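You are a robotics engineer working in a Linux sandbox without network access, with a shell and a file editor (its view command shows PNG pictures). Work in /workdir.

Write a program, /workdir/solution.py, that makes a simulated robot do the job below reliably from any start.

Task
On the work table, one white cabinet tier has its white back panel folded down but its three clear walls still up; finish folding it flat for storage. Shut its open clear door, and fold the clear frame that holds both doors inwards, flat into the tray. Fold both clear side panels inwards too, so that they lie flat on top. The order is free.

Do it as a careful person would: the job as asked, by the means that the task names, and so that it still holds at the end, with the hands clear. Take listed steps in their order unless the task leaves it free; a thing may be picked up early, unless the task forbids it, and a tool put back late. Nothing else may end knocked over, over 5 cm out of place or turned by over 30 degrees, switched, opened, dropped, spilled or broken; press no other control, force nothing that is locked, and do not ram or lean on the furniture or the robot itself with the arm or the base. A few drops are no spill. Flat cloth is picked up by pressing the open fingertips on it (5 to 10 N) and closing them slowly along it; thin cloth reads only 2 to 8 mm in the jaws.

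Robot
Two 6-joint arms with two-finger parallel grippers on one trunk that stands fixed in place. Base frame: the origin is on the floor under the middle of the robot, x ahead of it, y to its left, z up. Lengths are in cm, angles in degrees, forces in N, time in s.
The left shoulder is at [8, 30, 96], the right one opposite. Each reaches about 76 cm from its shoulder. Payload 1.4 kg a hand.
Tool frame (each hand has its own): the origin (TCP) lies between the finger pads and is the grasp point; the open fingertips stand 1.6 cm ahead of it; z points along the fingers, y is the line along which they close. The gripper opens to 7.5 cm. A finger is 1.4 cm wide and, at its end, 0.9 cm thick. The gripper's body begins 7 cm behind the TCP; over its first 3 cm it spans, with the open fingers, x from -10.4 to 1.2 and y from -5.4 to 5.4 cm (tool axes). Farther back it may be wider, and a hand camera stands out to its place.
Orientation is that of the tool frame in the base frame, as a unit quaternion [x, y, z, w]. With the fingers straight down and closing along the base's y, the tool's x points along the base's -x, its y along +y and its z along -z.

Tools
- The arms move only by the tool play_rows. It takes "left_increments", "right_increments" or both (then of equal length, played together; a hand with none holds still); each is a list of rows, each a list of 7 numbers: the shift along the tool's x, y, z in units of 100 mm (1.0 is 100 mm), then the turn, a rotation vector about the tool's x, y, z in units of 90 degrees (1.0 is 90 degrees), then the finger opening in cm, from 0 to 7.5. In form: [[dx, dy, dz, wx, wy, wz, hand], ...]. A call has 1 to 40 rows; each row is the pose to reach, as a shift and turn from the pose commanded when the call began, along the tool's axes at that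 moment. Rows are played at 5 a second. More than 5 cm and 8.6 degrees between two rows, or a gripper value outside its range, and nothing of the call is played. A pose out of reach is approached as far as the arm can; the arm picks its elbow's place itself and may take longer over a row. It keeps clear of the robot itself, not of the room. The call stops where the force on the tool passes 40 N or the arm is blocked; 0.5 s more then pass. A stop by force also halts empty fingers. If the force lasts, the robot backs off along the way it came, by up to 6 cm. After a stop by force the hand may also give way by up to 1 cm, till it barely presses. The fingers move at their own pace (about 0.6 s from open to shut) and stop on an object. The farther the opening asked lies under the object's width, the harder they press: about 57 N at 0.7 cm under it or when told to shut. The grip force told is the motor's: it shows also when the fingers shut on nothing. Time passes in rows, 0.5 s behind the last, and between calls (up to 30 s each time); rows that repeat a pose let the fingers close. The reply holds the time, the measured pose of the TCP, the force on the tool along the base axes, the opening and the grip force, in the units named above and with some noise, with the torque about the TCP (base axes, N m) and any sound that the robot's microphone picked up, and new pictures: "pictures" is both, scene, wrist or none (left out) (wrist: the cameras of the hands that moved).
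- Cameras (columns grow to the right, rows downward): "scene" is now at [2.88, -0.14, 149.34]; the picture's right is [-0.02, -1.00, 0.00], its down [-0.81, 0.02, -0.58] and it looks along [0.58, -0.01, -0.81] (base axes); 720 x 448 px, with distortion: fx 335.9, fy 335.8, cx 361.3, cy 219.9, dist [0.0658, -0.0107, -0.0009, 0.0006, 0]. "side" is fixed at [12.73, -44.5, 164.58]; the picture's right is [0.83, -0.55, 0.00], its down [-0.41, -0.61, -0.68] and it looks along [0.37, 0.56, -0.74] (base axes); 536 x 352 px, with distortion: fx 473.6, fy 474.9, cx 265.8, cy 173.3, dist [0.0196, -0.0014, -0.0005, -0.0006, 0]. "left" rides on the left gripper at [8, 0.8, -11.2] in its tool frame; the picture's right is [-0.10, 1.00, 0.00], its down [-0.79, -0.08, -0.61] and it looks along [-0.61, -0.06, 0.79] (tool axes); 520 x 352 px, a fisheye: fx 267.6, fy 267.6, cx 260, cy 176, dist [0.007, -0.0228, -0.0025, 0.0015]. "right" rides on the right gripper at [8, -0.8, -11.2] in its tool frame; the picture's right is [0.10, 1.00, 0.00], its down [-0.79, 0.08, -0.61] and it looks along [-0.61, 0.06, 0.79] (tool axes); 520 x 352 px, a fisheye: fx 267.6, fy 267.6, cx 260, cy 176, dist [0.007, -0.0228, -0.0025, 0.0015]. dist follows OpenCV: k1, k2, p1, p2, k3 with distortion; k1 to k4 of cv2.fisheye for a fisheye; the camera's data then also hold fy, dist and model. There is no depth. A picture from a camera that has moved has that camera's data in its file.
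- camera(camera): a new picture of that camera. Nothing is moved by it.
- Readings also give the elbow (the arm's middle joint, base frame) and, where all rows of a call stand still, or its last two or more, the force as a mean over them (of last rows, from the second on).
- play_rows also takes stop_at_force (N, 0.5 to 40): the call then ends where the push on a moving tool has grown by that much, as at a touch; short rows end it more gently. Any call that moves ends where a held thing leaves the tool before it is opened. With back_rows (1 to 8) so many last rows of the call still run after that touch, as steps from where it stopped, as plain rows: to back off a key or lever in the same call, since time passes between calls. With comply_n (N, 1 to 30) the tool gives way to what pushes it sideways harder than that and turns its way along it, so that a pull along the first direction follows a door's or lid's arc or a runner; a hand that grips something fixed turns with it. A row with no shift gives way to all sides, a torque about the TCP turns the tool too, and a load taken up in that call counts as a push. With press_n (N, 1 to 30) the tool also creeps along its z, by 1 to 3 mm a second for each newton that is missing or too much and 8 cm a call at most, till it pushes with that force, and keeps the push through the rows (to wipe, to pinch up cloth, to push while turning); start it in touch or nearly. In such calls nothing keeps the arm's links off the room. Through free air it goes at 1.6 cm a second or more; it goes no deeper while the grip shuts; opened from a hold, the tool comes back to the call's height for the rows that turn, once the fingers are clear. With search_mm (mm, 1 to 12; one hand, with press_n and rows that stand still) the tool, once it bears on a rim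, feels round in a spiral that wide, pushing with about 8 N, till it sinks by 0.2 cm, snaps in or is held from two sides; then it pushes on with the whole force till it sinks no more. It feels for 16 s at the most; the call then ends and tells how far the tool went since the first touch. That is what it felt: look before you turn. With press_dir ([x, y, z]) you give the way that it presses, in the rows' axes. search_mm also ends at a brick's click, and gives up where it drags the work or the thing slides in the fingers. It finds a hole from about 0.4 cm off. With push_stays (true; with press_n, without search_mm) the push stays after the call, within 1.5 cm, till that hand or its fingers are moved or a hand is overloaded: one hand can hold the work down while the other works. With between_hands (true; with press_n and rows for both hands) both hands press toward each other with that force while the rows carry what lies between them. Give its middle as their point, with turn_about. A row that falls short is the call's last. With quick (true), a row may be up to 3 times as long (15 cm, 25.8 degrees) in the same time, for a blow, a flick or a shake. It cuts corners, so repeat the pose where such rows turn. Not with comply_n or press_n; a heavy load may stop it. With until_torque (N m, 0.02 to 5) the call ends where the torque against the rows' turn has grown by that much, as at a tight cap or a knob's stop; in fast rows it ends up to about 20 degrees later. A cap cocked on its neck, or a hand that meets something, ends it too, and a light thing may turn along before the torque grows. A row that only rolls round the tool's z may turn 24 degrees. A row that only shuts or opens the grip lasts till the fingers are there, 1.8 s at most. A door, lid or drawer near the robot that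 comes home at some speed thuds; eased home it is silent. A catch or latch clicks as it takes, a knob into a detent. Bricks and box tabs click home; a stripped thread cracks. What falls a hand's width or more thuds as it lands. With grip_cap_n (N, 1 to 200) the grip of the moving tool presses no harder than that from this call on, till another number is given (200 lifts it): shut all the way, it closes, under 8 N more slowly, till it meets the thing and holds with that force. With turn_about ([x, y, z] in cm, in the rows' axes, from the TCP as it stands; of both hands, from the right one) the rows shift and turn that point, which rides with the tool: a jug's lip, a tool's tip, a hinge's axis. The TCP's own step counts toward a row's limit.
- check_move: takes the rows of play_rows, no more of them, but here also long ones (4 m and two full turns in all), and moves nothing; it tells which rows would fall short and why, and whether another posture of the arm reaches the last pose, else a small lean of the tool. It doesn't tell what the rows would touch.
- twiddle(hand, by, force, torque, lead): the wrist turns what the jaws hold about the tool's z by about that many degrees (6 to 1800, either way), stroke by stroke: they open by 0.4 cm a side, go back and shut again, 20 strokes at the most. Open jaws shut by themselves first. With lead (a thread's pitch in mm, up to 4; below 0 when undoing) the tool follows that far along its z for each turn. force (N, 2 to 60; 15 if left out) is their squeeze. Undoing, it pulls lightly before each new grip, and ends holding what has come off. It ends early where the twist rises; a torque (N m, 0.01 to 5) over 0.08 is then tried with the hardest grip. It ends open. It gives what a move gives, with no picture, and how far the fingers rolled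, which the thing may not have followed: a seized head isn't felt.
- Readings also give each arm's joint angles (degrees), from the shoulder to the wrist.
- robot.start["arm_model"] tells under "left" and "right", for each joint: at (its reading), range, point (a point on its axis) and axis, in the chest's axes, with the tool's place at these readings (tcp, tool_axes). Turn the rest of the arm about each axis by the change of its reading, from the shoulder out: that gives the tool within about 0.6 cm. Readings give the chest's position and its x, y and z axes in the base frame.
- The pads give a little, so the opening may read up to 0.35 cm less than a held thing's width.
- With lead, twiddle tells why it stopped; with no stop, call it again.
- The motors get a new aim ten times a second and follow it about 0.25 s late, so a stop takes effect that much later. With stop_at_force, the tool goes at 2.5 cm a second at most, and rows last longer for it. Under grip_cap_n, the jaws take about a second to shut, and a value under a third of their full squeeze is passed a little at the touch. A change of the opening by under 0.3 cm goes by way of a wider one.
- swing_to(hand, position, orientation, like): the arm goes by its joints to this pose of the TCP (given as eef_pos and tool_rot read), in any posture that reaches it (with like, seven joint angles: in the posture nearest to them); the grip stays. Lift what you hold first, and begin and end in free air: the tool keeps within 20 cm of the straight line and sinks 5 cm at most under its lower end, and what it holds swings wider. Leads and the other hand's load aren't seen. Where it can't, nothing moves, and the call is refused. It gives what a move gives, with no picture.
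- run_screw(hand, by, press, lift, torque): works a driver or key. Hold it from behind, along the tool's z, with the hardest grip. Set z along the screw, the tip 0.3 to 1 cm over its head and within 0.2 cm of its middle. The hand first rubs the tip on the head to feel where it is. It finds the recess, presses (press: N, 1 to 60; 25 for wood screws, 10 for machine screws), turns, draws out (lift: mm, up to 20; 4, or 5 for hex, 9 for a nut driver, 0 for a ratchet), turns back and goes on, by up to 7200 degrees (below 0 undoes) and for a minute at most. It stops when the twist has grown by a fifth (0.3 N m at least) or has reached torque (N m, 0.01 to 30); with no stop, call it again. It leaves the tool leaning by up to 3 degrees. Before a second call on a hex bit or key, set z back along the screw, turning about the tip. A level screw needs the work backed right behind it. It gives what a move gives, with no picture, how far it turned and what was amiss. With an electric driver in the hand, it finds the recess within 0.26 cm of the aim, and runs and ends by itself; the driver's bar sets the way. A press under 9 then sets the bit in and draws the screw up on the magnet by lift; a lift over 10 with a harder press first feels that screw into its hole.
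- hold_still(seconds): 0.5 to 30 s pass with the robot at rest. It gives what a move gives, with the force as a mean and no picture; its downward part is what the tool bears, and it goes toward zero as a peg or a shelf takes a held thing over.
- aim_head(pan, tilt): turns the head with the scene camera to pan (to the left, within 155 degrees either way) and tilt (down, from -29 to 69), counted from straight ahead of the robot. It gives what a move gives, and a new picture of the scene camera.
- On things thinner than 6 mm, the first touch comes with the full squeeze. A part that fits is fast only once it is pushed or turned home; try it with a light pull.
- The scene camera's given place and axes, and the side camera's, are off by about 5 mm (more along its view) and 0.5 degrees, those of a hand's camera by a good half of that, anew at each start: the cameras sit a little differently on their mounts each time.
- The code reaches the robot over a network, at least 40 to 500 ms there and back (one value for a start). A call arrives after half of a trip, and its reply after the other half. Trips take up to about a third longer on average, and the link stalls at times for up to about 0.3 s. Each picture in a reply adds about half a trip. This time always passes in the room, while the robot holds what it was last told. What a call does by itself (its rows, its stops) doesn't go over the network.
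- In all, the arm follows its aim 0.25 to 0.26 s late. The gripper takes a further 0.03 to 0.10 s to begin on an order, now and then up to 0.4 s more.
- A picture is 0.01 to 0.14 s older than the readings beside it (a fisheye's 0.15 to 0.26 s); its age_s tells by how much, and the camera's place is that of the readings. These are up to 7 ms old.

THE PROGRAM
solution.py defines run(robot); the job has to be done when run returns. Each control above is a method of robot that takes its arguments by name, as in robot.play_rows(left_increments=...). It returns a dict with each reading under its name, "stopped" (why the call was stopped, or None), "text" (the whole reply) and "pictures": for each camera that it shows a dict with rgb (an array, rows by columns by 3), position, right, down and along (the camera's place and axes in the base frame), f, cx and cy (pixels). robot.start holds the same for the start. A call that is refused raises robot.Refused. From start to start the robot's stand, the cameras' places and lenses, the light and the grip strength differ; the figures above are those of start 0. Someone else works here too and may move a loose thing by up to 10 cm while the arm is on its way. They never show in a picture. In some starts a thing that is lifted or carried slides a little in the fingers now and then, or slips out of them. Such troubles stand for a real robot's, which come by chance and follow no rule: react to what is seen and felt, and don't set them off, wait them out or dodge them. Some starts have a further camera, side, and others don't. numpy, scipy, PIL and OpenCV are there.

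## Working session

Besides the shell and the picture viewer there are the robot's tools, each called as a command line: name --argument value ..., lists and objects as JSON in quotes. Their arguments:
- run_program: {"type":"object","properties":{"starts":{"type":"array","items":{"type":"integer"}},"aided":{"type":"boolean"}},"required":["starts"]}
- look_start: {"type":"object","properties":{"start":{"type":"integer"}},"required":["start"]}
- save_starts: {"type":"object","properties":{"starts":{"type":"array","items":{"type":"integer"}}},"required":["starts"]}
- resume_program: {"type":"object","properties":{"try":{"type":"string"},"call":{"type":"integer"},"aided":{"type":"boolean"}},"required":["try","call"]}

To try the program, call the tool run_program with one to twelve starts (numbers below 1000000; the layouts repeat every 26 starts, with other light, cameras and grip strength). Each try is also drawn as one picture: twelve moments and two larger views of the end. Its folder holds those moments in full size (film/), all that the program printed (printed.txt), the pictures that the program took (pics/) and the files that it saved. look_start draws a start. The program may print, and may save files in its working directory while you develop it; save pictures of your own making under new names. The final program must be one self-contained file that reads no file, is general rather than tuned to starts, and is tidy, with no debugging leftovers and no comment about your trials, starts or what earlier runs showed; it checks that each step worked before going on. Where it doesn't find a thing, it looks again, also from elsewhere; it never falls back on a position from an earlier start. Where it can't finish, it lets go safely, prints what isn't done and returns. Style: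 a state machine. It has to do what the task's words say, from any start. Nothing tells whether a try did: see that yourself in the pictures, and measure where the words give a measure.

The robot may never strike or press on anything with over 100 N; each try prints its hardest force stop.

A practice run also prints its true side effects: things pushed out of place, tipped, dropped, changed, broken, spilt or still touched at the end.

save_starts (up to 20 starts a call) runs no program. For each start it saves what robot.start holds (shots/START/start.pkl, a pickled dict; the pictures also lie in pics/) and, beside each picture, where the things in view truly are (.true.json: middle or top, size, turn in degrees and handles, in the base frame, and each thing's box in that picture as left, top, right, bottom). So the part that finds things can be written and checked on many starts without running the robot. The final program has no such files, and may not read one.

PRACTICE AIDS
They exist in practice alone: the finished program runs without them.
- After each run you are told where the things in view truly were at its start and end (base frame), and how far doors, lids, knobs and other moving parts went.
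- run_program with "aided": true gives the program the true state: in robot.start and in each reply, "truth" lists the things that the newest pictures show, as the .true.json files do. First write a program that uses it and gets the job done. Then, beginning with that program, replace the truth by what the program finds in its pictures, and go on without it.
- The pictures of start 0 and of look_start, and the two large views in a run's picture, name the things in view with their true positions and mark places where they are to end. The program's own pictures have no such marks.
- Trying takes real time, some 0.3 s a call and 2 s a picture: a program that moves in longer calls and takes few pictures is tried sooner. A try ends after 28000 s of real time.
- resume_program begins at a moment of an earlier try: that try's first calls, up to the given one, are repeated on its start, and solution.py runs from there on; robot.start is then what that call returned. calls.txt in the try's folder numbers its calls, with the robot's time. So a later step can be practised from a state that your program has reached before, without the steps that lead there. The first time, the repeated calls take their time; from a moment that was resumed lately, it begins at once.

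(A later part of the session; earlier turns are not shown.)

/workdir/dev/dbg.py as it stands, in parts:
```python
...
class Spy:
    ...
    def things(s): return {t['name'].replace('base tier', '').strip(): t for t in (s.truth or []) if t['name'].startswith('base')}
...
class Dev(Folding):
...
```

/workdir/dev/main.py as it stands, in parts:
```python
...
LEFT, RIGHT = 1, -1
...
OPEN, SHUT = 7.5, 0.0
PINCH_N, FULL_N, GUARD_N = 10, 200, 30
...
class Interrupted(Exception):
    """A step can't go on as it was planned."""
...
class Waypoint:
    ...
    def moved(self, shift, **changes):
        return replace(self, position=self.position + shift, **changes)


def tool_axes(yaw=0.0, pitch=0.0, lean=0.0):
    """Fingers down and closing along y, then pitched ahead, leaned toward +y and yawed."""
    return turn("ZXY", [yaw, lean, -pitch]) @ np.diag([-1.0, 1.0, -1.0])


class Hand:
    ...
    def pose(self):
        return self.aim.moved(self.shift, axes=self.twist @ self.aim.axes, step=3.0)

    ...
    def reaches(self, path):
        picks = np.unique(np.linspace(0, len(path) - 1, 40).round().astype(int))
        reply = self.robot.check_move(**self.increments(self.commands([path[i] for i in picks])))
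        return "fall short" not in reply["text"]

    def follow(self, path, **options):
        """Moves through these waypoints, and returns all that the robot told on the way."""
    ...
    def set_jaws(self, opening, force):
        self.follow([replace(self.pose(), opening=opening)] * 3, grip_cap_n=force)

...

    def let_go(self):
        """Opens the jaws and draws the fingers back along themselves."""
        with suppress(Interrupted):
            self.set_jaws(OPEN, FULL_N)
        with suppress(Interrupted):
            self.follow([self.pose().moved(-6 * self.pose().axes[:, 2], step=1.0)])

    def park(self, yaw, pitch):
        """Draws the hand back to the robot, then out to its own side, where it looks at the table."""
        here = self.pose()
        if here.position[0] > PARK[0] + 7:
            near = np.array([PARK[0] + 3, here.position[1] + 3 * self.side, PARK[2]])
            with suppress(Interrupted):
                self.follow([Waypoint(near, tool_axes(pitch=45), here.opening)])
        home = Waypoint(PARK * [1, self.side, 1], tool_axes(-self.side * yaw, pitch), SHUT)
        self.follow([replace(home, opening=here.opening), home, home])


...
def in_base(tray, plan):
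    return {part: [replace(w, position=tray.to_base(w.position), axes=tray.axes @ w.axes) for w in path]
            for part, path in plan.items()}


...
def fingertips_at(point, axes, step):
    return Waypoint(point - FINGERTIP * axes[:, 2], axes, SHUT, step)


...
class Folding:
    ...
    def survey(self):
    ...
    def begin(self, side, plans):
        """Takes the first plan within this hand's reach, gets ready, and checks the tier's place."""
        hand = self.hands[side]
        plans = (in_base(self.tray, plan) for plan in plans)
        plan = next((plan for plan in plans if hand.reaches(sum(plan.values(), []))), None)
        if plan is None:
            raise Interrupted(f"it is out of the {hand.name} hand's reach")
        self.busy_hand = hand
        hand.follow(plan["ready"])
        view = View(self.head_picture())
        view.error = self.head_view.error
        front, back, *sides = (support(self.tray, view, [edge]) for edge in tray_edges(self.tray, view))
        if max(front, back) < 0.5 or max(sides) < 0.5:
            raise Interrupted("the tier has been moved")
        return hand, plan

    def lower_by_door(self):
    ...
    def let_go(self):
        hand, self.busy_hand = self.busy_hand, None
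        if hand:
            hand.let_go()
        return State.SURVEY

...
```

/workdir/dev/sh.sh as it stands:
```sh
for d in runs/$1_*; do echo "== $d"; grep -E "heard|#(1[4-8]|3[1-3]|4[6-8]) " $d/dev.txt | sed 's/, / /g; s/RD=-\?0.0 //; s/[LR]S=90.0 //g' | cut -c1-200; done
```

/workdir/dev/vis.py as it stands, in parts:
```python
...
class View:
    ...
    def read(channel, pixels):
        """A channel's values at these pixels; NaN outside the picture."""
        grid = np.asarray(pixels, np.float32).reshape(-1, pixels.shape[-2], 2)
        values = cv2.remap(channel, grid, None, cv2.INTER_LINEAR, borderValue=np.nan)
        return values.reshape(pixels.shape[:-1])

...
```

run_program --starts '[0,1,2]' --aided true

```text
start 0: the program ran to its end; ended at 203 s after 82 calls; force stops 0; side effects: none; picture: runs/013_start0/film.png
truly, at the start (base frame, cm): base tier left door middle [42.4, 14.6, 87.1], turned to 50.0 degrees (shut 0.0, open 150.0); base tier door frame middle [50.4, 0.0, 84.6], turned to 90.0 degrees (shut 0.0, open 90.0); base tier left side panel middle [70.5, 23.5, 87.2], turned to 90.0 degrees (shut 0.0, open 90.0); base tier right side panel middle [70.5, -23.5, 87.2], turned to 90.0 degrees (shut 0.0, open 90.0); base tier right door middle [50.4, -10.9, 87.1], turned to 0.0 degrees (shut 0.0, open 150.0); base tier left snap bead middle [70.5, 23.3, 96.7], slid to 0.0 (shut 0.0, open 0.4); base tier front snap bead middle [50.6, 0.0, 96.7], slid to 0.0 (shut 0.0, open 0.4); base tier back snap bead middle [70.7, 0.0, 76.6], slid to 0.0 (shut 0.0, open 0.4)
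truly, at the end (base frame, cm): base tier left door middle [61.4, 11.0, 76.8], turned to -0.0 degrees (shut 0.0, open 150.0); base tier door frame middle [58.8, 0.2, 76.8], turned to -0.0 degrees (shut 0.0, open 90.0); base tier left side panel middle [71.3, 14.2, 77.9], turned to -0.0 degrees (shut 0.0, open 90.0); base tier right side panel middle [70.9, -14.2, 77.9], turned to -0.0 degrees (shut 0.0, open 90.0)
truly, parts that move: base tier left door turns from 0 (shut) to 150 (open) degrees: 50 at the start, -0 to 50 on the way, -0 at the end; base tier door frame turns from 0 (shut) to 90 (open) degrees: 90 at the start, -0 to 90 on the way, -0 at the end; base tier left side panel turns from 0 (shut) to 90 (open) degrees: 90 at the start, -0 to 90 on the way, -0 at the end; base tier right side panel turns from 0 (shut) to 90 (open) degrees: 90 at the start, -0 to 90 on the way, -0 at the end; base tier right door turns from 0 (shut) to 150 (open) degrees: 0 at the start, 0 to 0 on the way, -0 at the end; base tier left snap bead slides from 0 (shut) to 4 (open) mm: 0 at the start, 0 to 0 on the way, 0 at the end; base tier front snap bead slides from 0 (shut) to 4 (open) mm: 0 at the start, 0 to 0 on the way, 0 at the end; base tier back snap bead slides from 0 (shut) to 4 (open) mm: 0 at the start, 0 to 0 on the way, 0 at the end
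LOWER_BY_DOOR: the tier has been moved
LOWER_LEFT: the tier has been moved
The tier is folded flat.

start 1: the program ran to its end; ended at 241 s after 116 calls; force stops 0; side effects: none; picture: runs/013_start1/film.png
truly, at the start (base frame, cm): base tier left door middle [37.4, 9.6, 87.1], turned to 50.0 degrees (shut 0.0, open 150.0); base tier door frame middle [45.4, -5.0, 84.6], turned to 90.0 degrees (shut 0.0, open 90.0); base tier left side panel middle [65.5, 18.5, 87.2], turned to 90.0 degrees (shut 0.0, open 90.0); base tier right side panel middle [65.5, -28.5, 87.2], turned to 90.0 degrees (shut 0.0, open 90.0); base tier right door middle [45.4, -15.9, 87.1], turned to 0.0 degrees (shut 0.0, open 150.0); base tier left snap bead middle [65.5, 18.3, 96.7], slid to 0.0 (shut 0.0, open 0.4); base tier front snap bead middle [45.6, -5.0, 96.7], slid to 0.0 (shut 0.0, open 0.4); next tier right door middle [81.2, 41.1, 76.8], turned to -0.0 degrees (shut 0.0, open 150.0); base tier back snap bead middle [65.7, -5.0, 76.6], slid to 0.0 (shut 0.0, open 0.4); base tier middle [65.5, -5.0, 76.9], turned -90.0 degrees
truly, at the end (base frame, cm): base tier left door middle [57.9, 5.6, 76.8], turned to -0.0 degrees (shut 0.0, open 150.0); base tier door frame middle [55.7, -5.4, 76.8], turned to -0.0 degrees (shut 0.0, open 90.0); base tier left side panel middle [67.6, 9.1, 77.9], turned to -0.0 degrees (shut 0.0, open 90.0); base tier right side panel middle [68.3, -19.3, 77.9], turned to -0.0 degrees (shut 0.0, open 90.0); base tier right door middle [58.4, -16.2, 76.8], turned to -0.0 degrees (shut 0.0, open 150.0)
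truly, parts that move: base tier left door turns from 0 (shut) to 150 (open) degrees: 50 at the start, -0 to 50 on the way, -0 at the end; base tier door frame turns from 0 (shut) to 90 (open) degrees: 90 at the start, -0 to 90 on the way, -0 at the end; base tier left side panel turns from 0 (shut) to 90 (open) degrees: 90 at the start, -0 to 90 on the way, -0 at the end; base tier right side panel turns from 0 (shut) to 90 (open) degrees: 90 at the start, -0 to 90 on the way, -0 at the end; base tier right door turns from 0 (shut) to 150 (open) degrees: 0 at the start, 0 to 0 on the way, -0 at the end; base tier left snap bead slides from 0 (shut) to 4 (open) mm: 0 at the start, 0 to 0 on the way, 0 at the end; base tier front snap bead slides from 0 (shut) to 4 (open) mm: 0 at the start, 0 to 0 on the way, 0 at the end; next tier right door turns from 0 (shut) to 150 (open) degrees: -0 at the start, -0 to -0 on the way, -0 at the end
LOWER_BY_DOOR: the right hand holds no panel
SURVEY: the right hand stopped: out of reach
SURVEY: the right hand stopped: out of reach
SURVEY: the right hand stopped: out of reach
SURVEY: the right hand stopped: out of reach
SURVEY: the right hand stopped: out of reach
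LOWER_LEFT: the left hand holds no panel
LOWER_RIGHT: the right hand holds no panel
The tier is folded flat.

start 2: the program ran to its end; ended at 141 s after 55 calls; force stops 0; side effects: none; picture: runs/013_start2/film.png
truly, at the start (base frame, cm): base tier left door middle [37.4, 14.6, 87.1], turned to 50.0 degrees (shut 0.0, open 150.0); base tier door frame middle [45.4, 0.0, 84.6], turned to 90.0 degrees (shut 0.0, open 90.0); base tier left side panel middle [65.5, 23.5, 87.2], turned to 90.0 degrees (shut 0.0, open 90.0); base tier right side panel middle [65.5, -23.5, 87.2], turned to 90.0 degrees (shut 0.0, open 90.0); base tier right door middle [45.4, -10.9, 87.1], turned to 0.0 degrees (shut 0.0, open 150.0); base tier front snap bead middle [45.6, 0.0, 96.7], slid to 0.0 (shut 0.0, open 0.4); base tier right snap bead middle [65.5, -23.3, 96.7], slid to 0.0 (shut 0.0, open 0.4); base tier left snap bead middle [65.5, 23.3, 96.7], slid to 0.0 (shut 0.0, open 0.4)
truly, at the end (base frame, cm): base tier left door middle [55.7, 10.9, 76.8], turned to -0.0 degrees (shut 0.0, open 150.0); base tier door frame middle [53.2, 0.0, 76.8], turned to -0.0 degrees (shut 0.0, open 90.0); base tier left side panel middle [65.5, 14.3, 77.9], turned to -0.0 degrees (shut 0.0, open 90.0); base tier right side panel middle [65.5, -14.2, 77.9], turned to -0.0 degrees (shut 0.0, open 90.0); base tier right door middle [55.7, -10.9, 76.8], turned to -0.0 degrees (shut 0.0, open 150.0)
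truly, parts that move: base tier left door turns from 0 (shut) to 150 (open) degrees: 50 at the start, -0 to 50 on the way, -0 at the end; base tier door frame turns from 0 (shut) to 90 (open) degrees: 90 at the start, -0 to 90 on the way, -0 at the end; base tier left side panel turns from 0 (shut) to 90 (open) degrees: 90 at the start, -0 to 90 on the way, -0 at the end; base tier right side panel turns from 0 (shut) to 90 (open) degrees: 90 at the start, -0 to 90 on the way, -0 at the end; base tier right door turns from 0 (shut) to 150 (open) degrees: 0 at the start, 0 to 0 on the way, -0 at the end; base tier front snap bead slides from 0 (shut) to 4 (open) mm: 0 at the start, 0 to 0 on the way, 0 at the end; base tier right snap bead slides from 0 (shut) to 4 (open) mm: 0 at the start, 0 to 0 on the way, 0 at the end; base tier left snap bead slides from 0 (shut) to 4 (open) mm: 0 at the start, 0 to 0 on the way, 0 at the end
LOWER_BY_DOOR: the right hand holds no panel
The tier is folded flat.
```

```bash
cd /workdir; for d in runs/013_*; do echo "== $d"; grep -vE " [lr] 3 t .* op 0.0" $d/dev.txt | sed 's/, / /g; s/RD=-\?0.0 //; s/[LR]S=90.0 //g; s/lag \[[^]]*\]//' | cut -c1-190; done
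```

```text
== runs/013_start0
stale
survey [70.55  0.16 -0.06] sup [0.97 0.65 0.72] {1: 50.5} {1: 90.0 -1: 90.0} False False | LD=50.0 FR=90.0 piv [50.4 0.0]
-> LOWER_BY_DOOR
stale tray [73.55 -3.84 -0.06]
  #11 r 13 t 23.2 [34.43 -0.13 84.94]  F [-2.0 -2.9 3.1] op 7.51  LD=50.0 FR=90.0 piv [50.4 0.0]
survey [70.51  0.1  -0.06] sup [0.98 0.67 0.67] {1: 50.5} {1: 90.0 -1: 90.0} False False | LD=50.0 FR=90.0 piv [50.4 0.0]
-> LOWER_BY_DOOR
  #23 r 14 t 44.9 [31.65 3.66 84.63]  F [-2.9 -3.4 4.0] op 7.53  LD=50.0 FR=90.0 piv [50.4 0.0]
  #25 r 9 t 49.8 [36.5 8.03 82.66]  F [-1.7 -3.1 1.2] op 7.53  LD=50.0 FR=90.0 piv [50.4 0.0]
  #26 r 3 t 56.0 [36.49 8.02 82.57]  F [-1.5 -1.6 1.8] op 0.46  LD=45.9 FR=90.0 piv [50.4 0.0]
  #27 r 40 t 64.9 [56.35 8.25 91.59]  F [-6.2 -3.1 -0.9] op 0.42  LD=47.7 FR=2.2 piv [50.5 0.1]
  #28 r 9 t 67.7 [57.56 8.69 91.46]  F [-9.0 -4.2 0.4] op 0.43  LD=48.2 FR=-0.0 piv [51.1 0.5]
  #29 r 40 t 76.6 [55.23 2.07 80.22]  F [5.2 4.6 -3.0] op 5.04  LD=4.0 FR=-0.0 piv [51.1 0.5]
  #30 r 23 t 82.2 [53.52 -1.33 83.37]  F [3.0 2.0 -2.2] op 5.04 ['heard: click'] LD=-0.0 FR=-0.0 piv [51.0 0.3]
  #33 r 10 t 88.1 [32.12 -4.63 99.37]  F [0.9 -1.3 -2.0] op 5.04  LD=-0.0 FR=-0.0 piv [51.0 0.3]
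  #34 r 12 t 92.2 [29.18 -33.29 99.98]  F [-1.9 0.3 -1.5] op 0.03  LD=-0.0 FR=-0.0 piv [51.0 0.3]
survey [71.23  0.09 -0.75] sup [1.   0.68 0.67] {} {1: 90.5 -1: 90.0} True True | LD=-0.0 FR=-0.0 piv [51.0 0.3]
-> LOWER_LEFT
stale tray [71.23 -2.41 -0.75]
  #40 l 9 t 100.5 [53.27 21.36 102.44]  F [-6.7 2.3 -3.8] op 7.5  LD=-0.0 FR=-0.0 piv [51.0 0.3]
survey [71.23  0.1  -0.73] sup [1.   0.66 0.67] {} {1: 90.5 -1: 90.0} True True | LD=-0.0 FR=-0.0 piv [51.0 0.3]
-> LOWER_LEFT
  #53 l 9 t 120.5 [53.34 23.87 102.38]  F [-7.9 2.5 -3.9] op 7.52  LD=-0.0 FR=-0.0 piv [51.0 0.3]
  #55 l 10 t 126.4 [58.41 22.99 95.3]  F [-3.5 0.5 0.3] op 2.5  LD=-0.0 FR=-0.0 piv [51.0 0.3]
  #56 l 3 t 128.9 [58.42 23.14 95.23]  F [-0.7 -0.5 1.8] op 0.59  LD=-0.0 FR=-0.0 LS=88.7 piv [51.0 0.3]
  #57 l 40 t 137.8 [58.16 8.33 81.31]  F [-0.2 0.9 1.7] op 6.95  LD=-0.0 FR=-0.0 LS=8.1 piv [51.0 0.3]
  #58 l 31 t 145.0 [55.35 5.24 83.66]  F [6.0 -6.6 -1.3] op 6.95  LD=-0.0 FR=-0.0 LS=-0.0 piv [51.0 0.3]
  #60 l 10 t 149.3 [32.73 7.73 100.43]  F [3.8 -2.2 1.5] op 6.95  LD=-0.0 FR=-0.0 LS=-0.0 piv [51.0 0.3]
  #61 l 11 t 153.2 [28.92 33.11 100.09]  F [-1.6 -1.4 -1.4] op 0.01  LD=-0.0 FR=-0.0 LS=-0.0 piv [51.0 0.3]
survey [71.24  0.06 -0.69] sup [0.99 0.69 0.67] {} {-1: 89.5} True True | LD=-0.0 FR=-0.0 LS=-0.0 piv [51.0 0.3]
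-> LOWER_RIGHT
  #69 r 9 t 163.4 [52.01 -22.94 101.61]  F [-8.2 -2.3 -4.1] op 7.5  LD=-0.0 FR=-0.0 LS=-0.0 piv [51.0 0.3]
  #71 r 10 t 169.3 [57.15 -22.23 94.47]  F [-4.5 -1.8 -0.9] op 2.53  LD=-0.0 FR=-0.0 LS=-0.0 piv [51.0 0.3]
  #72 r 3 t 172.6 [57.17 -22.23 94.61]  F [-2.4 -0.7 -1.1] op 0.61  LD=-0.0 FR=-0.0 LS=-0.0 RS=87.2 piv [51.0 0.3]
  #73 r 40 t 181.5 [57.28 -8.0 80.92]  F [-1.1 -0.7 2.8] op 6.94  LD=-0.0 FR=-0.0 LS=-0.0 RS=7.7 piv [51.0 0.2]
  #74 r 33 t 189.1 [54.06 -4.66 83.05]  F [5.0 6.4 -1.6] op 6.94  LD=-0.0 FR=-0.0 LS=-0.0 RS=-0.0 piv [51.0 0.2]
  #77 r 10 t 194.9 [32.34 -7.04 99.84]  F [2.4 2.8 0.9] op 6.94  LD=-0.0 FR=-0.0 LS=-0.0 RS=-0.0 piv [51.0 0.2]
  #78 r 11 t 198.9 [28.91 -32.82 99.73]  F [-0.8 -0.2 -1.7] op 0.0  LD=-0.0 FR=-0.0 LS=-0.0 RS=-0.0 piv [51.0 0.2]
survey [71.23  0.07 -0.73] sup [1.   0.69 0.67] {} {} True True | LD=-0.0 FR=-0.0 LS=-0.0 RS=-0.0 piv [51.0 0.2]
-> DONE
== runs/013_start1
miss
survey [65.56 -5.42  0.12] sup [0.98 0.67 0.67] {1: 50.5} {1: 89.5 -1: 88.5} False False | LD=50.0 FR=90.0 piv [45.4 -5.0]
-> LOWER_BY_DOOR
  #10 r 12 t 18.7 [26.84 -1.62 85.06]  F [0.2 -2.4 3.7] op 7.5  LD=50.0 FR=90.0 piv [45.4 -5.0]
shifted plan [-3. -3.  0.]
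  #12 r 7 t 21.9 [28.66 0.01 82.76]  F [-0.9 -0.4 3.5] op 7.5  LD=50.0 FR=90.0 piv [45.4 -5.0]
  #15 r 7 t 30.6 [27.19 -1.52 83.16]  F [1.8 0.3 -3.8] op 7.51 ["right hand out of reach approached as far as the arm can: row 3 (row 3: the arm would meet the robot's body; short by 0.4 cm 
  #18 r 14 t 33.9 [27.35 -2.32 84.18]  F [1.7 2.7 -5.0] op 7.51 ["right hand out of reach approached as far as the arm can: row 1 (row 1: the arm would meet the robot's body; short by 1.8 cm
  #21 r 14 t 37.2 [27.31 -2.49 84.19]  F [1.2 1.1 -3.1] op 7.51 ["right hand out of reach approached as far as the arm can: row 1 (row 1: the arm would meet the robot's body; short by 3.0 cm
  #24 r 14 t 40.5 [27.26 -2.55 84.22]  F [-1.0 0.6 -2.6] op 7.51 ["right hand out of reach approached as far as the arm can: row 1 (row 1: the arm would meet the robot's body; short by 2.8 c
  #27 r 14 t 43.7 [27.27 -2.56 84.22]  F [0.2 0.8 -1.8] op 7.51 ["right hand out of reach approached as far as the arm can: row 1 (row 1: the arm would meet the robot's body; short by 3.0 cm
  #30 r 14 t 47.0 [27.27 -2.56 84.23]  F [-0.5 0.0 -2.3] op 7.51 ["right hand out of reach approached as far as the arm can: row 1 (row 1: the arm would meet the robot's body; short by 2.9 c
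survey [65.6  -5.45  0.08] sup [0.98 0.7  0.7 ] {1: 50.5} {1: 89.5 -1: 89.0} False False | LD=50.0 FR=90.0 piv [45.4 -5.0]
-> LOWER_BY_DOOR
  #39 r 12 t 62.5 [26.83 -1.98 84.77]  F [-0.1 -3.0 5.1] op 7.47  LD=50.0 FR=90.0 piv [45.4 -5.0]
  #41 r 9 t 67.1 [31.67 2.84 82.5]  F [0.7 -0.7 2.6] op 7.47  LD=50.0 FR=90.0 piv [45.4 -5.0]
  #42 r 3 t 73.0 [31.92 2.61 82.45]  F [-1.1 -0.2 -1.6] op 0.46  LD=44.2 FR=90.0 piv [45.4 -5.0]
  #43 r 40 t 81.8 [51.36 2.54 90.88]  F [-4.2 -2.5 0.6] op 0.47  LD=45.8 FR=0.3 piv [45.4 -4.9]
  #44 r 9 t 84.3 [52.61 3.08 90.89]  F [-10.1 -4.1 1.1] op 0.46  LD=46.2 FR=-0.0 piv [46.4 -4.3]
  #45 r 40 t 93.0 [50.39 -3.28 80.29]  F [5.4 3.1 -3.2] op 5.01  LD=3.9 FR=-0.0 piv [46.4 -4.3]
  #46 r 23 t 98.3 [48.8 -6.65 83.31]  F [5.4 1.2 -3.7] op 5.05 ['heard: click'] LD=-0.0 FR=-0.0 piv [46.4 -4.4]
  #49 r 8 t 103.2 [32.16 -10.0 99.46]  F [0.2 -1.1 -3.0] op 5.05  LD=-0.0 FR=-0.0 piv [46.4 -4.4]
  #50 r 10 t 106.5 [29.18 -33.0 99.96]  F [-1.3 0.6 -1.5] op 0.0  LD=-0.0 FR=-0.0 piv [46.4 -4.4]
survey [66.61 -5.25 -0.82] sup [0.99 0.7  0.7 ] {} {1: 89.0 -1: 88.5} True True | LD=-0.0 FR=-0.0 piv [46.4 -4.4]
-> LOWER_LEFT
  #57 l 9 t 113.5 [47.8 18.27 101.63]  F [-1.0 1.0 0.4] op 7.45  LD=-0.0 FR=-0.0 piv [46.4 -4.4]
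shifted plan [0.  0.  4.5]
  #59 l 10 t 118.8 [52.93 17.19 98.61]  F [-2.6 2.5 -1.7] op 2.54  LD=-0.0 FR=-0.0 piv [46.4 -4.4]
survey [66.63 -5.23 -0.88] sup [0.99 0.68 0.7 ] {} {1: 89.0 -1: 89.0} True True | LD=-0.0 FR=-0.0 piv [46.4 -4.4]
-> LOWER_LEFT
  #73 l 9 t 139.3 [48.33 18.27 102.14]  F [-2.9 2.0 -1.1] op 7.51  LD=-0.0 FR=-0.0 piv [46.4 -4.4]
  #75 l 10 t 144.8 [53.46 17.93 95.0]  F [-2.4 3.4 -0.7] op 2.57  LD=-0.0 FR=-0.0 LS=89.3 piv [46.4 -4.4]
  #76 l 3 t 147.3 [53.45 18.07 95.02]  F [-1.9 2.9 0.1] op 0.77  LD=-0.0 FR=-0.0 LS=86.9 piv [46.4 -4.4]
  #77 l 40 t 156.0 [53.0 3.01 80.35]  F [-0.2 1.8 0.3] op 7.04  LD=-0.0 FR=-0.0 LS=2.6 piv [46.4 -4.4]
  #78 l 34 t 163.6 [49.67 0.07 83.08]  F [0.5 1.6 -2.1] op 7.03  LD=-0.0 FR=-0.0 LS=-0.0 piv [46.4 -4.4]
  #80 l 9 t 167.3 [32.2 2.51 100.11]  F [1.7 -1.0 -0.3] op 7.03  LD=-0.0 FR=-0.0 LS=-0.0 piv [46.4 -4.4]
  #81 l 13 t 171.4 [29.1 33.09 100.28]  F [-1.6 -0.3 -2.2] op 0.01  LD=-0.0 FR=-0.0 LS=-0.0 piv [46.4 -4.4]
survey [66.61 -5.25 -0.82] sup [0.99 0.7  0.7 ] {} {-1: 88.5} True True | LD=-0.0 FR=-0.0 LS=-0.0 piv [46.4 -4.4]
-> LOWER_RIGHT
  #88 r 7 t 179.1 [47.28 -28.17 101.83]  F [-3.6 -1.5 -1.3] op 7.52  LD=-0.0 FR=-0.0 LS=-0.0 piv [46.4 -4.4]
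shifted plan [ 0.  -4.5  0. ]
  #90 r 11 t 185.3 [54.02 -30.91 97.93]  F [-0.1 -0.2 8.6] op 2.53  LD=-0.0 FR=-0.0 LS=-0.0 piv [47.7 -5.3]
survey [67.97 -5.49  1.51] sup [0.99 0.68 0.69] {} {-1: 78.5} True True | LD=-0.0 FR=-0.0 LS=-0.0 RS=79.8 piv [47.8 -5.6]
-> LOWER_RIGHT
  #103 r 8 t 206.0 [49.88 -26.12 102.12]  F [-6.6 -3.1 -3.6] op 7.46  LD=-0.0 FR=-0.0 LS=-0.0 RS=79.8 piv [47.8 -5.6]
  #105 r 10 t 211.5 [55.32 -25.15 94.67]  F [-0.9 -1.0 0.7] op 2.49  LD=-0.0 FR=-0.0 LS=-0.0 RS=79.8 piv [47.8 -5.6]
  #106 r 3 t 214.2 [55.31 -25.53 94.73]  F [-1.7 0.4 1.8] op 0.6  LD=-0.0 FR=-0.0 LS=-0.0 RS=78.9 piv [47.8 -5.6]
  #107 r 40 t 222.9 [54.91 -13.86 80.7]  F [5.4 3.1 -0.4] op 6.94  LD=-0.0 FR=-0.0 LS=-0.0 RS=7.5 piv [47.8 -5.6]
  #108 r 30 t 229.7 [52.09 -10.77 83.75]  F [5.9 3.4 -2.1] op 6.94  LD=-0.0 FR=-0.0 LS=-0.0 RS=-0.0 piv [47.8 -5.6]
  #111 r 9 t 234.7 [32.26 -13.28 100.07]  F [4.1 2.9 1.9] op 6.94  LD=-0.0 FR=-0.0 LS=-0.0 RS=-0.0 piv [47.8 -5.6]
  #112 r 9 t 238.0 [29.24 -33.05 100.1]  F [-1.7 0.0 -1.1] op 0.02  LD=-0.0 FR=-0.0 LS=-0.0 RS=-0.0 piv [47.8 -5.6]
survey [67.99 -5.46  1.52] sup [1.   0.68 0.68] {} {} True True | LD=-0.0 FR=-0.0 LS=-0.0 RS=-0.0 piv [47.8 -5.6]
-> DONE
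== runs/013_start2
slip
survey [65.3   0.14  0.44] sup [0.95 0.64 0.67] {1: 50.5} {1: 90.5 -1: 89.5} False False | LD=50.0 FR=90.0 piv [45.4 0.0]
-> LOWER_BY_DOOR
  #10 r 14 t 19.2 [26.49 3.22 84.97]  F [0.0 -3.1 2.7] op 7.49  LD=50.0 FR=90.0 piv [45.4 0.0]
  #12 r 9 t 24.8 [32.27 6.85 82.55]  F [-0.6 0.8 -0.8] op 7.49  LD=50.0 FR=90.0 piv [45.4 0.0]
  #13 r 3 t 31.2 [32.44 6.63 82.48]  F [0.2 0.1 0.3] op 0.47  LD=40.3 FR=90.0 piv [45.4 0.0]
  #14 r 40 t 40.1 [51.36 6.61 89.96]  F [-5.1 -1.9 0.1] op 3.03 ['heard: thud click'] LD=-0.0 FR=-0.0 piv [45.4 0.1]
  #15 r 6 t 42.1 [52.4 6.6 89.35]  F [-6.0 -2.2 3.0] op 3.03  LD=-0.0 FR=-0.0 piv [45.4 0.1]
survey [65.34  0.11  0.38] sup [0.98 0.64 0.66] {} {1: 90.5 -1: 89.5} True True | LD=-0.0 FR=-0.0 piv [45.4 0.1]
-> LOWER_LEFT
  #27 l 7 t 62.4 [46.55 23.76 102.03]  F [-7.2 1.5 -2.6] op 7.47  LD=-0.0 FR=-0.0 piv [45.4 0.1]
  #29 l 10 t 68.4 [51.73 22.73 95.02]  F [-3.9 2.3 -1.9] op 2.55  LD=-0.0 FR=-0.0 piv [45.4 0.1]
  #30 l 3 t 71.5 [51.76 22.67 95.02]  F [-1.6 1.6 0.1] op 0.61  LD=-0.0 FR=-0.0 LS=87.8 piv [45.4 0.1]
  #31 l 40 t 80.4 [51.78 8.33 81.44]  F [-1.1 1.4 2.2] op 7.03  LD=-0.0 FR=-0.0 LS=8.7 piv [45.4 0.1]
  #32 l 30 t 87.3 [49.22 4.73 83.89]  F [4.4 -4.4 -1.3] op 7.07 ['heard: thud'] LD=-0.0 FR=-0.0 LS=-0.0 piv [45.4 0.1]
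  #34 l 8 t 91.3 [32.17 7.33 100.42]  F [2.4 -2.5 1.1] op 7.07  LD=-0.0 FR=-0.0 LS=-0.0 piv [45.4 0.1]
  #35 l 11 t 95.2 [28.87 33.04 100.06]  F [-2.2 0.2 -2.5] op 0.0  LD=-0.0 FR=-0.0 LS=-0.0 piv [45.4 0.1]
survey [65.29  0.07  0.38] sup [0.99 0.64 0.66] {} {-1: 89.5} True True | LD=-0.0 FR=-0.0 LS=-0.0 piv [45.4 0.1]
-> LOWER_RIGHT
  #42 r 7 t 104.3 [46.69 -23.47 101.76]  F [-7.0 -3.1 -3.9] op 7.52  LD=-0.0 FR=-0.0 LS=-0.0 piv [45.4 0.1]
  #44 r 10 t 110.0 [52.03 -22.54 94.61]  F [-4.8 -0.9 -1.2] op 2.52  LD=-0.0 FR=-0.0 LS=-0.0 piv [45.4 0.1]
  #45 r 3 t 112.4 [52.07 -22.64 94.65]  F [1.1 -0.4 1.2] op 0.65  LD=-0.0 FR=-0.0 LS=-0.0 RS=88.0 piv [45.4 0.1]
  #46 r 40 t 121.3 [51.76 -8.26 80.95]  F [1.7 0.9 2.7] op 6.96  LD=-0.0 FR=-0.0 LS=-0.0 RS=8.3 piv [45.4 0.1]
  #47 r 31 t 128.3 [49.26 -4.9 83.43]  F [4.3 5.7 -1.3] op 6.97  LD=-0.0 FR=-0.0 LS=-0.0 RS=-0.0 piv [45.4 0.1]
  #50 r 8 t 133.5 [32.38 -7.53 100.12]  F [1.9 1.6 1.3] op 6.97  LD=-0.0 FR=-0.0 LS=-0.0 RS=-0.0 piv [45.4 0.1]
  #51 r 11 t 137.3 [28.85 -33.14 99.7]  F [-0.8 1.5 -2.0] op 0.02  LD=-0.0 FR=-0.0 LS=-0.0 RS=-0.0 piv [45.4 0.1]
survey [65.28  0.15  0.36] sup [0.99 0.64 0.67] {} {} True True | LD=-0.0 FR=-0.0 LS=-0.0 RS=-0.0 piv [45.4 0.1]
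-> DONE
```

```bash
cd /workdir; grep -E "#(1[2-9]|2[0-9]|3[0-4]) " runs/013_start1/dev.txt | cut -c1-700; sed -n 10,40p runs/013_start1/calls.txt | cut -c1-200
```

```text
  #12 r 7 t 21.9 [28.66, 0.01, 82.76] lag [ 0.   0.1 -0. ] F [-0.9, -0.4, 3.5] op 7.5  LD=50.0 RD=0.0 FR=90.0 LS=90.0 RS=90.0 piv [45.4, -5.0]
  #13 r 3 t 27.7 [28.61, 0.02, 82.77] lag [-0.   0.1 -0. ] F [0.8, -0.1, -0.6] op 0.02  LD=50.0 RD=0.0 FR=90.0 LS=90.0 RS=90.0 piv [45.4, -5.0]
  #15 r 7 t 30.6 [27.19, -1.52, 83.16] lag [ 2.5  2.6 -1.7] F [1.8, 0.3, -3.8] op 7.51 ["right hand out of reach, approached as far as the arm can: row 3 (row 3: the arm would meet the robot's body; short by 0.4 cm and 0.0 degrees)"] 
  #18 r 14 t 33.9 [27.35, -2.32, 84.18] lag [ -1.9  30.5 -16.3] F [1.7, 2.7, -5.0] op 7.51 ["right hand out of reach, approached as far as the arm can: row 1 (row 1: the arm would meet the robot's body; short by 1.8 cm and 2.0 degrees)"] 
  #21 r 14 t 37.2 [27.31, -2.49, 84.19] lag [ -2.   30.3 -16.3] F [1.2, 1.1, -3.1] op 7.51 ["right hand out of reach, approached as far as the arm can: row 1 (row 1: the arm would meet the robot's body; short by 3.0 cm and 4.0 degrees)"] 
  #24 r 14 t 40.5 [27.26, -2.55, 84.22] lag [ -2.   30.3 -16.2] F [-1.0, 0.6, -2.6] op 7.51 ["right hand out of reach, approached as far as the arm can: row 1 (row 1: the arm would meet the robot's body; short by 2.8 cm and 4.0 degrees)"] 
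  #27 r 14 t 43.7 [27.27, -2.56, 84.22] lag [ -2.   30.3 -16.2] F [0.2, 0.8, -1.8] op 7.51 ["right hand out of reach, approached as far as the arm can: row 1 (row 1: the arm would meet the robot's body; short by 3.0 cm and 4.0 degrees)"] 
  #30 r 14 t 47.0 [27.27, -2.56, 84.23] lag [ -2.   30.3 -16.2] F [-0.5, 0.0, -2.3] op 7.51 ["right hand out of reach, approached as far as the arm can: row 1 (row 1: the arm would meet the robot's body; short by 2.9 cm and 4.0 degrees)"] 
10 18.7 s play_rows
11 18.9 s camera
12 21.9 s play_rows
13 27.7 s play_rows
14 29.4 s play_rows
15 30.6 s play_rows
16 31.7 s aim_head
17 33.1 s play_rows
18 33.9 s play_rows
19 35.0 s aim_head
20 36.3 s play_rows
21 37.2 s play_rows
22 38.3 s aim_head
23 39.6 s play_rows
24 40.5 s play_rows
25 41.6 s aim_head
26 42.9 s play_rows
27 43.7 s play_rows
28 44.8 s aim_head
29 46.2 s play_rows
30 47.0 s play_rows
31 48.1 s aim_head
32 49.5 s play_rows
33 53.7 s play_rows
34 54.8 s hold_still
35 54.9 s camera
36 56.1 s camera
37 56.3 s camera
38 59.5 s check_move
39 62.5 s play_rows
40 62.7 s camera
```

```bash
cd /workdir; python3 - <<'EOF'
s=open('dev/main.py').read()
old=s[s.index('    def let_go(self):\n        """Opens the jaws'):s.index('    def park(self, yaw, pitch):')]
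new='''    def let_go(self):
        """Opens the jaws and draws the fingers back along themselves, keeping within the arm's reach."""
        with suppress(Interrupted):
            self.set_jaws(OPEN, FULL_N)
        back = [self.pose().moved(-cm * self.pose().axes[:, 2], step=1.0) for cm in (2, 4, 6, 8)]
        while back and not self.reaches(back):
            back.pop()
        with suppress(Interrupted):
            self.follow(back[:-1])

'''
s=s.replace(old,new)
s=s.replace('''        self.busy_hand = hand
        hand.follow(plan["ready"])
''','''        hand.follow(plan["ready"])
''')
s=s.replace('''            raise Interrupted("the tier has been moved")
''','''            raise Interrupted("the tier has been moved")
        self.busy_hand = hand
''')
open('dev/main.py','w').write(s)
EOF
cat > dev/e11.py <<'EOF'
def run(robot):
    robot=Spy(robot); job=Dev(robot); robot.job=job
    piv=robot.things()['door frame']['pivot']
    job.survey(); t=job.tray
    if piv[0]>48:
        side=RIGHT; ax=tool_axes(0,50); a=np.array([-24,-3,77.3]); d=np.array([10.,0,0])
    elif piv[1]<-2:
        side=LEFT; ax=tool_axes(0,30,-25); a=np.array([-3,27.5,77.3]); d=np.array([0,-10.,0])
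    else:
        side=RIGHT; ax=tool_axes(0,30,25); a=np.array([-6,-27.5,77.3]); d=np.array([0,10.,0])
    h=job.hands[side]; w=fingertips_at(a,ax,2.0); u=d/10
    path=[w.moved(-4*u+12*Z),w,w.moved(d,step=0.7),w.moved(d-3*u),w.moved(d-7*u+15*Z)]
    h.follow(in_base(t,{'p':path})['p'])
    job.tries.clear(); robot.peek=True
    job.run()
EOF
cat dev/main.py dev/dbg.py dev/e11.py > solution.py
```

```text
(no output)
```

run_program --starts '[0,1,2]' --aided true

```text
start 0: the program ran to its end; ended at 193 s after 70 calls; force stops 0; side effects: base was pushed out of place; picture: runs/014_start0/film.png
truly, at the start (base frame, cm): base tier left door middle [42.4, 14.6, 87.1], turned to 50.0 degrees (shut 0.0, open 150.0); base tier door frame middle [50.4, 0.0, 84.6], turned to 90.0 degrees (shut 0.0, open 90.0); base tier left side panel middle [70.5, 23.5, 87.2], turned to 90.0 degrees (shut 0.0, open 90.0); base tier right side panel middle [70.5, -23.5, 87.2], turned to 90.0 degrees (shut 0.0, open 90.0); base tier right door middle [50.4, -10.9, 87.1], turned to 0.0 degrees (shut 0.0, open 150.0); base tier left snap bead middle [70.5, 23.3, 96.7], slid to 0.0 (shut 0.0, open 0.4); base tier front snap bead middle [50.6, 0.0, 96.7], slid to 0.0 (shut 0.0, open 0.4); base tier back snap bead middle [70.7, 0.0, 76.6], slid to 0.0 (shut 0.0, open 0.4)
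truly, at the end (base frame, cm): base tier left door middle [67.9, 11.5, 76.8], turned to -0.0 degrees (shut 0.0, open 150.0); base tier door frame middle [65.5, 0.5, 76.8], turned to -0.0 degrees (shut 0.0, open 90.0); base tier left side panel middle [77.6, 14.9, 77.9], turned to -0.0 degrees (shut 0.0, open 90.0); base tier right side panel middle [78.0, -13.5, 77.9], turned to -0.0 degrees (shut 0.0, open 90.0)
truly, parts that move: base tier left door turns from 0 (shut) to 150 (open) degrees: 50 at the start, -0 to 50 on the way, -0 at the end; base tier door frame turns from 0 (shut) to 90 (open) degrees: 90 at the start, -0 to 90 on the way, -0 at the end; base tier left side panel turns from 0 (shut) to 90 (open) degrees: 90 at the start, -0 to 90 on the way, -0 at the end; base tier right side panel turns from 0 (shut) to 90 (open) degrees: 90 at the start, -0 to 90 on the way, -0 at the end; base tier right door turns from 0 (shut) to 150 (open) degrees: 0 at the start, 0 to 0 on the way, -0 at the end; base tier left snap bead slides from 0 (shut) to 4 (open) mm: 0 at the start, 0 to 0 on the way, 0 at the end; base tier front snap bead slides from 0 (shut) to 4 (open) mm: 0 at the start, 0 to 0 on the way, 0 at the end; base tier back snap bead slides from 0 (shut) to 4 (open) mm: 0 at the start, 0 to 0 on the way, 0 at the end
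The tier is folded flat.

start 1: the program ran to its end; ended at 174 s after 68 calls; force stops 0; side effects: base was pushed out of place; picture: runs/014_start1/film.png
truly, at the start (base frame, cm): base tier left door middle [37.4, 9.6, 87.1], turned to 50.0 degrees (shut 0.0, open 150.0); base tier door frame middle [45.4, -5.0, 84.6], turned to 90.0 degrees (shut 0.0, open 90.0); base tier left side panel middle [65.5, 18.5, 87.2], turned to 90.0 degrees (shut 0.0, open 90.0); base tier right side panel middle [65.5, -28.5, 87.2], turned to 90.0 degrees (shut 0.0, open 90.0); base tier right door middle [45.4, -15.9, 87.1], turned to 0.0 degrees (shut 0.0, open 150.0); base tier left snap bead middle [65.5, 18.3, 96.7], slid to 0.0 (shut 0.0, open 0.4); base tier front snap bead middle [45.6, -5.0, 96.7], slid to 0.0 (shut 0.0, open 0.4); next tier right door middle [81.2, 41.1, 76.8], turned to -0.0 degrees (shut 0.0, open 150.0); base tier back snap bead middle [65.7, -5.0, 76.6], slid to 0.0 (shut 0.0, open 0.4); base tier middle [65.5, -5.0, 76.9], turned -90.0 degrees
truly, at the end (base frame, cm): base tier left door middle [57.2, -0.5, 76.8], turned to -0.0 degrees (shut 0.0, open 150.0); base tier door frame middle [54.8, -11.4, 76.8], turned to -0.0 degrees (shut 0.0, open 90.0); base tier left side panel middle [66.9, 2.9, 77.9], turned to -0.0 degrees (shut 0.0, open 90.0); base tier right side panel middle [67.2, -25.6, 77.9], turned to -0.0 degrees (shut 0.0, open 90.0); base tier right door middle [57.3, -22.3, 76.8], turned to -0.0 degrees (shut 0.0, open 150.0)
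truly, parts that move: base tier left door turns from 0 (shut) to 150 (open) degrees: 50 at the start, -0 to 50.6 on the way, -0 at the end; base tier door frame turns from 0 (shut) to 90 (open) degrees: 90 at the start, -0 to 90 on the way, -0 at the end; base tier left side panel turns from 0 (shut) to 90 (open) degrees: 90 at the start, -0 to 90 on the way, -0 at the end; base tier right side panel turns from 0 (shut) to 90 (open) degrees: 90 at the start, -0 to 90 on the way, -0 at the end; base tier right door turns from 0 (shut) to 150 (open) degrees: 0 at the start, 0 to 0 on the way, -0 at the end; base tier left snap bead slides from 0 (shut) to 4 (open) mm: 0 at the start, 0 to 0 on the way, 0 at the end; base tier front snap bead slides from 0 (shut) to 4 (open) mm: 0 at the start, 0 to 0 on the way, 0 at the end; next tier right door turns from 0 (shut) to 150 (open) degrees: -0 at the start, -0 to -0 on the way, -0 at the end
The tier is folded flat.

start 2: the program ran to its end; ended at 179 s after 66 calls; force stops 0; side effects: base was pushed out of place; picture: runs/014_start2/film.png
truly, at the start (base frame, cm): base tier left door middle [37.4, 14.6, 87.1], turned to 50.0 degrees (shut 0.0, open 150.0); base tier door frame middle [45.4, 0.0, 84.6], turned to 90.0 degrees (shut 0.0, open 90.0); base tier left side panel middle [65.5, 23.5, 87.2], turned to 90.0 degrees (shut 0.0, open 90.0); base tier right side panel middle [65.5, -23.5, 87.2], turned to 90.0 degrees (shut 0.0, open 90.0); base tier right door middle [45.4, -10.9, 87.1], turned to 0.0 degrees (shut 0.0, open 150.0); base tier front snap bead middle [45.6, 0.0, 96.7], slid to 0.0 (shut 0.0, open 0.4); base tier right snap bead middle [65.5, -23.3, 96.7],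 slid to 0.0 (shut 0.0, open 0.4); base tier left snap bead middle [65.5, 23.3, 96.7], slid to 0.0 (shut 0.0, open 0.4)
truly, at the end (base frame, cm): base tier left door middle [57.7, 17.3, 76.8], turned to -0.0 degrees (shut 0.0, open 150.0); base tier door frame middle [54.7, 6.5, 76.8], turned to -0.0 degrees (shut 0.0, open 90.0); base tier left side panel middle [67.7, 20.1, 77.9], turned to -0.0 degrees (shut 0.0, open 90.0); base tier right side panel middle [66.3, -8.3, 77.9], turned to -0.0 degrees (shut 0.0, open 90.0)
truly, parts that move: base tier left door turns from 0 (shut) to 150 (open) degrees: 50 at the start, -0 to 50 on the way, -0 at the end; base tier door frame turns from 0 (shut) to 90 (open) degrees: 90 at the start, -0 to 90 on the way, -0 at the end; base tier left side panel turns from 0 (shut) to 90 (open) degrees: 90 at the start, -0 to 90 on the way, -0 at the end; base tier right side panel turns from 0 (shut) to 90 (open) degrees: 90 at the start, -0 to 90 on the way, -0 at the end; base tier right door turns from 0 (shut) to 150 (open) degrees: 0 at the start, 0 to 0 on the way, -0 at the end; base tier front snap bead slides from 0 (shut) to 4 (open) mm: 0 at the start, 0 to 0 on the way, 0 at the end; base tier right snap bead slides from 0 (shut) to 4 (open) mm: 0 at the start, 0 to 0 on the way, 0 at the end; base tier left snap bead slides from 0 (shut) to 4 (open) mm: 0 at the start, 0 to 0 on the way, 0 at the end
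The tier is folded flat.
```

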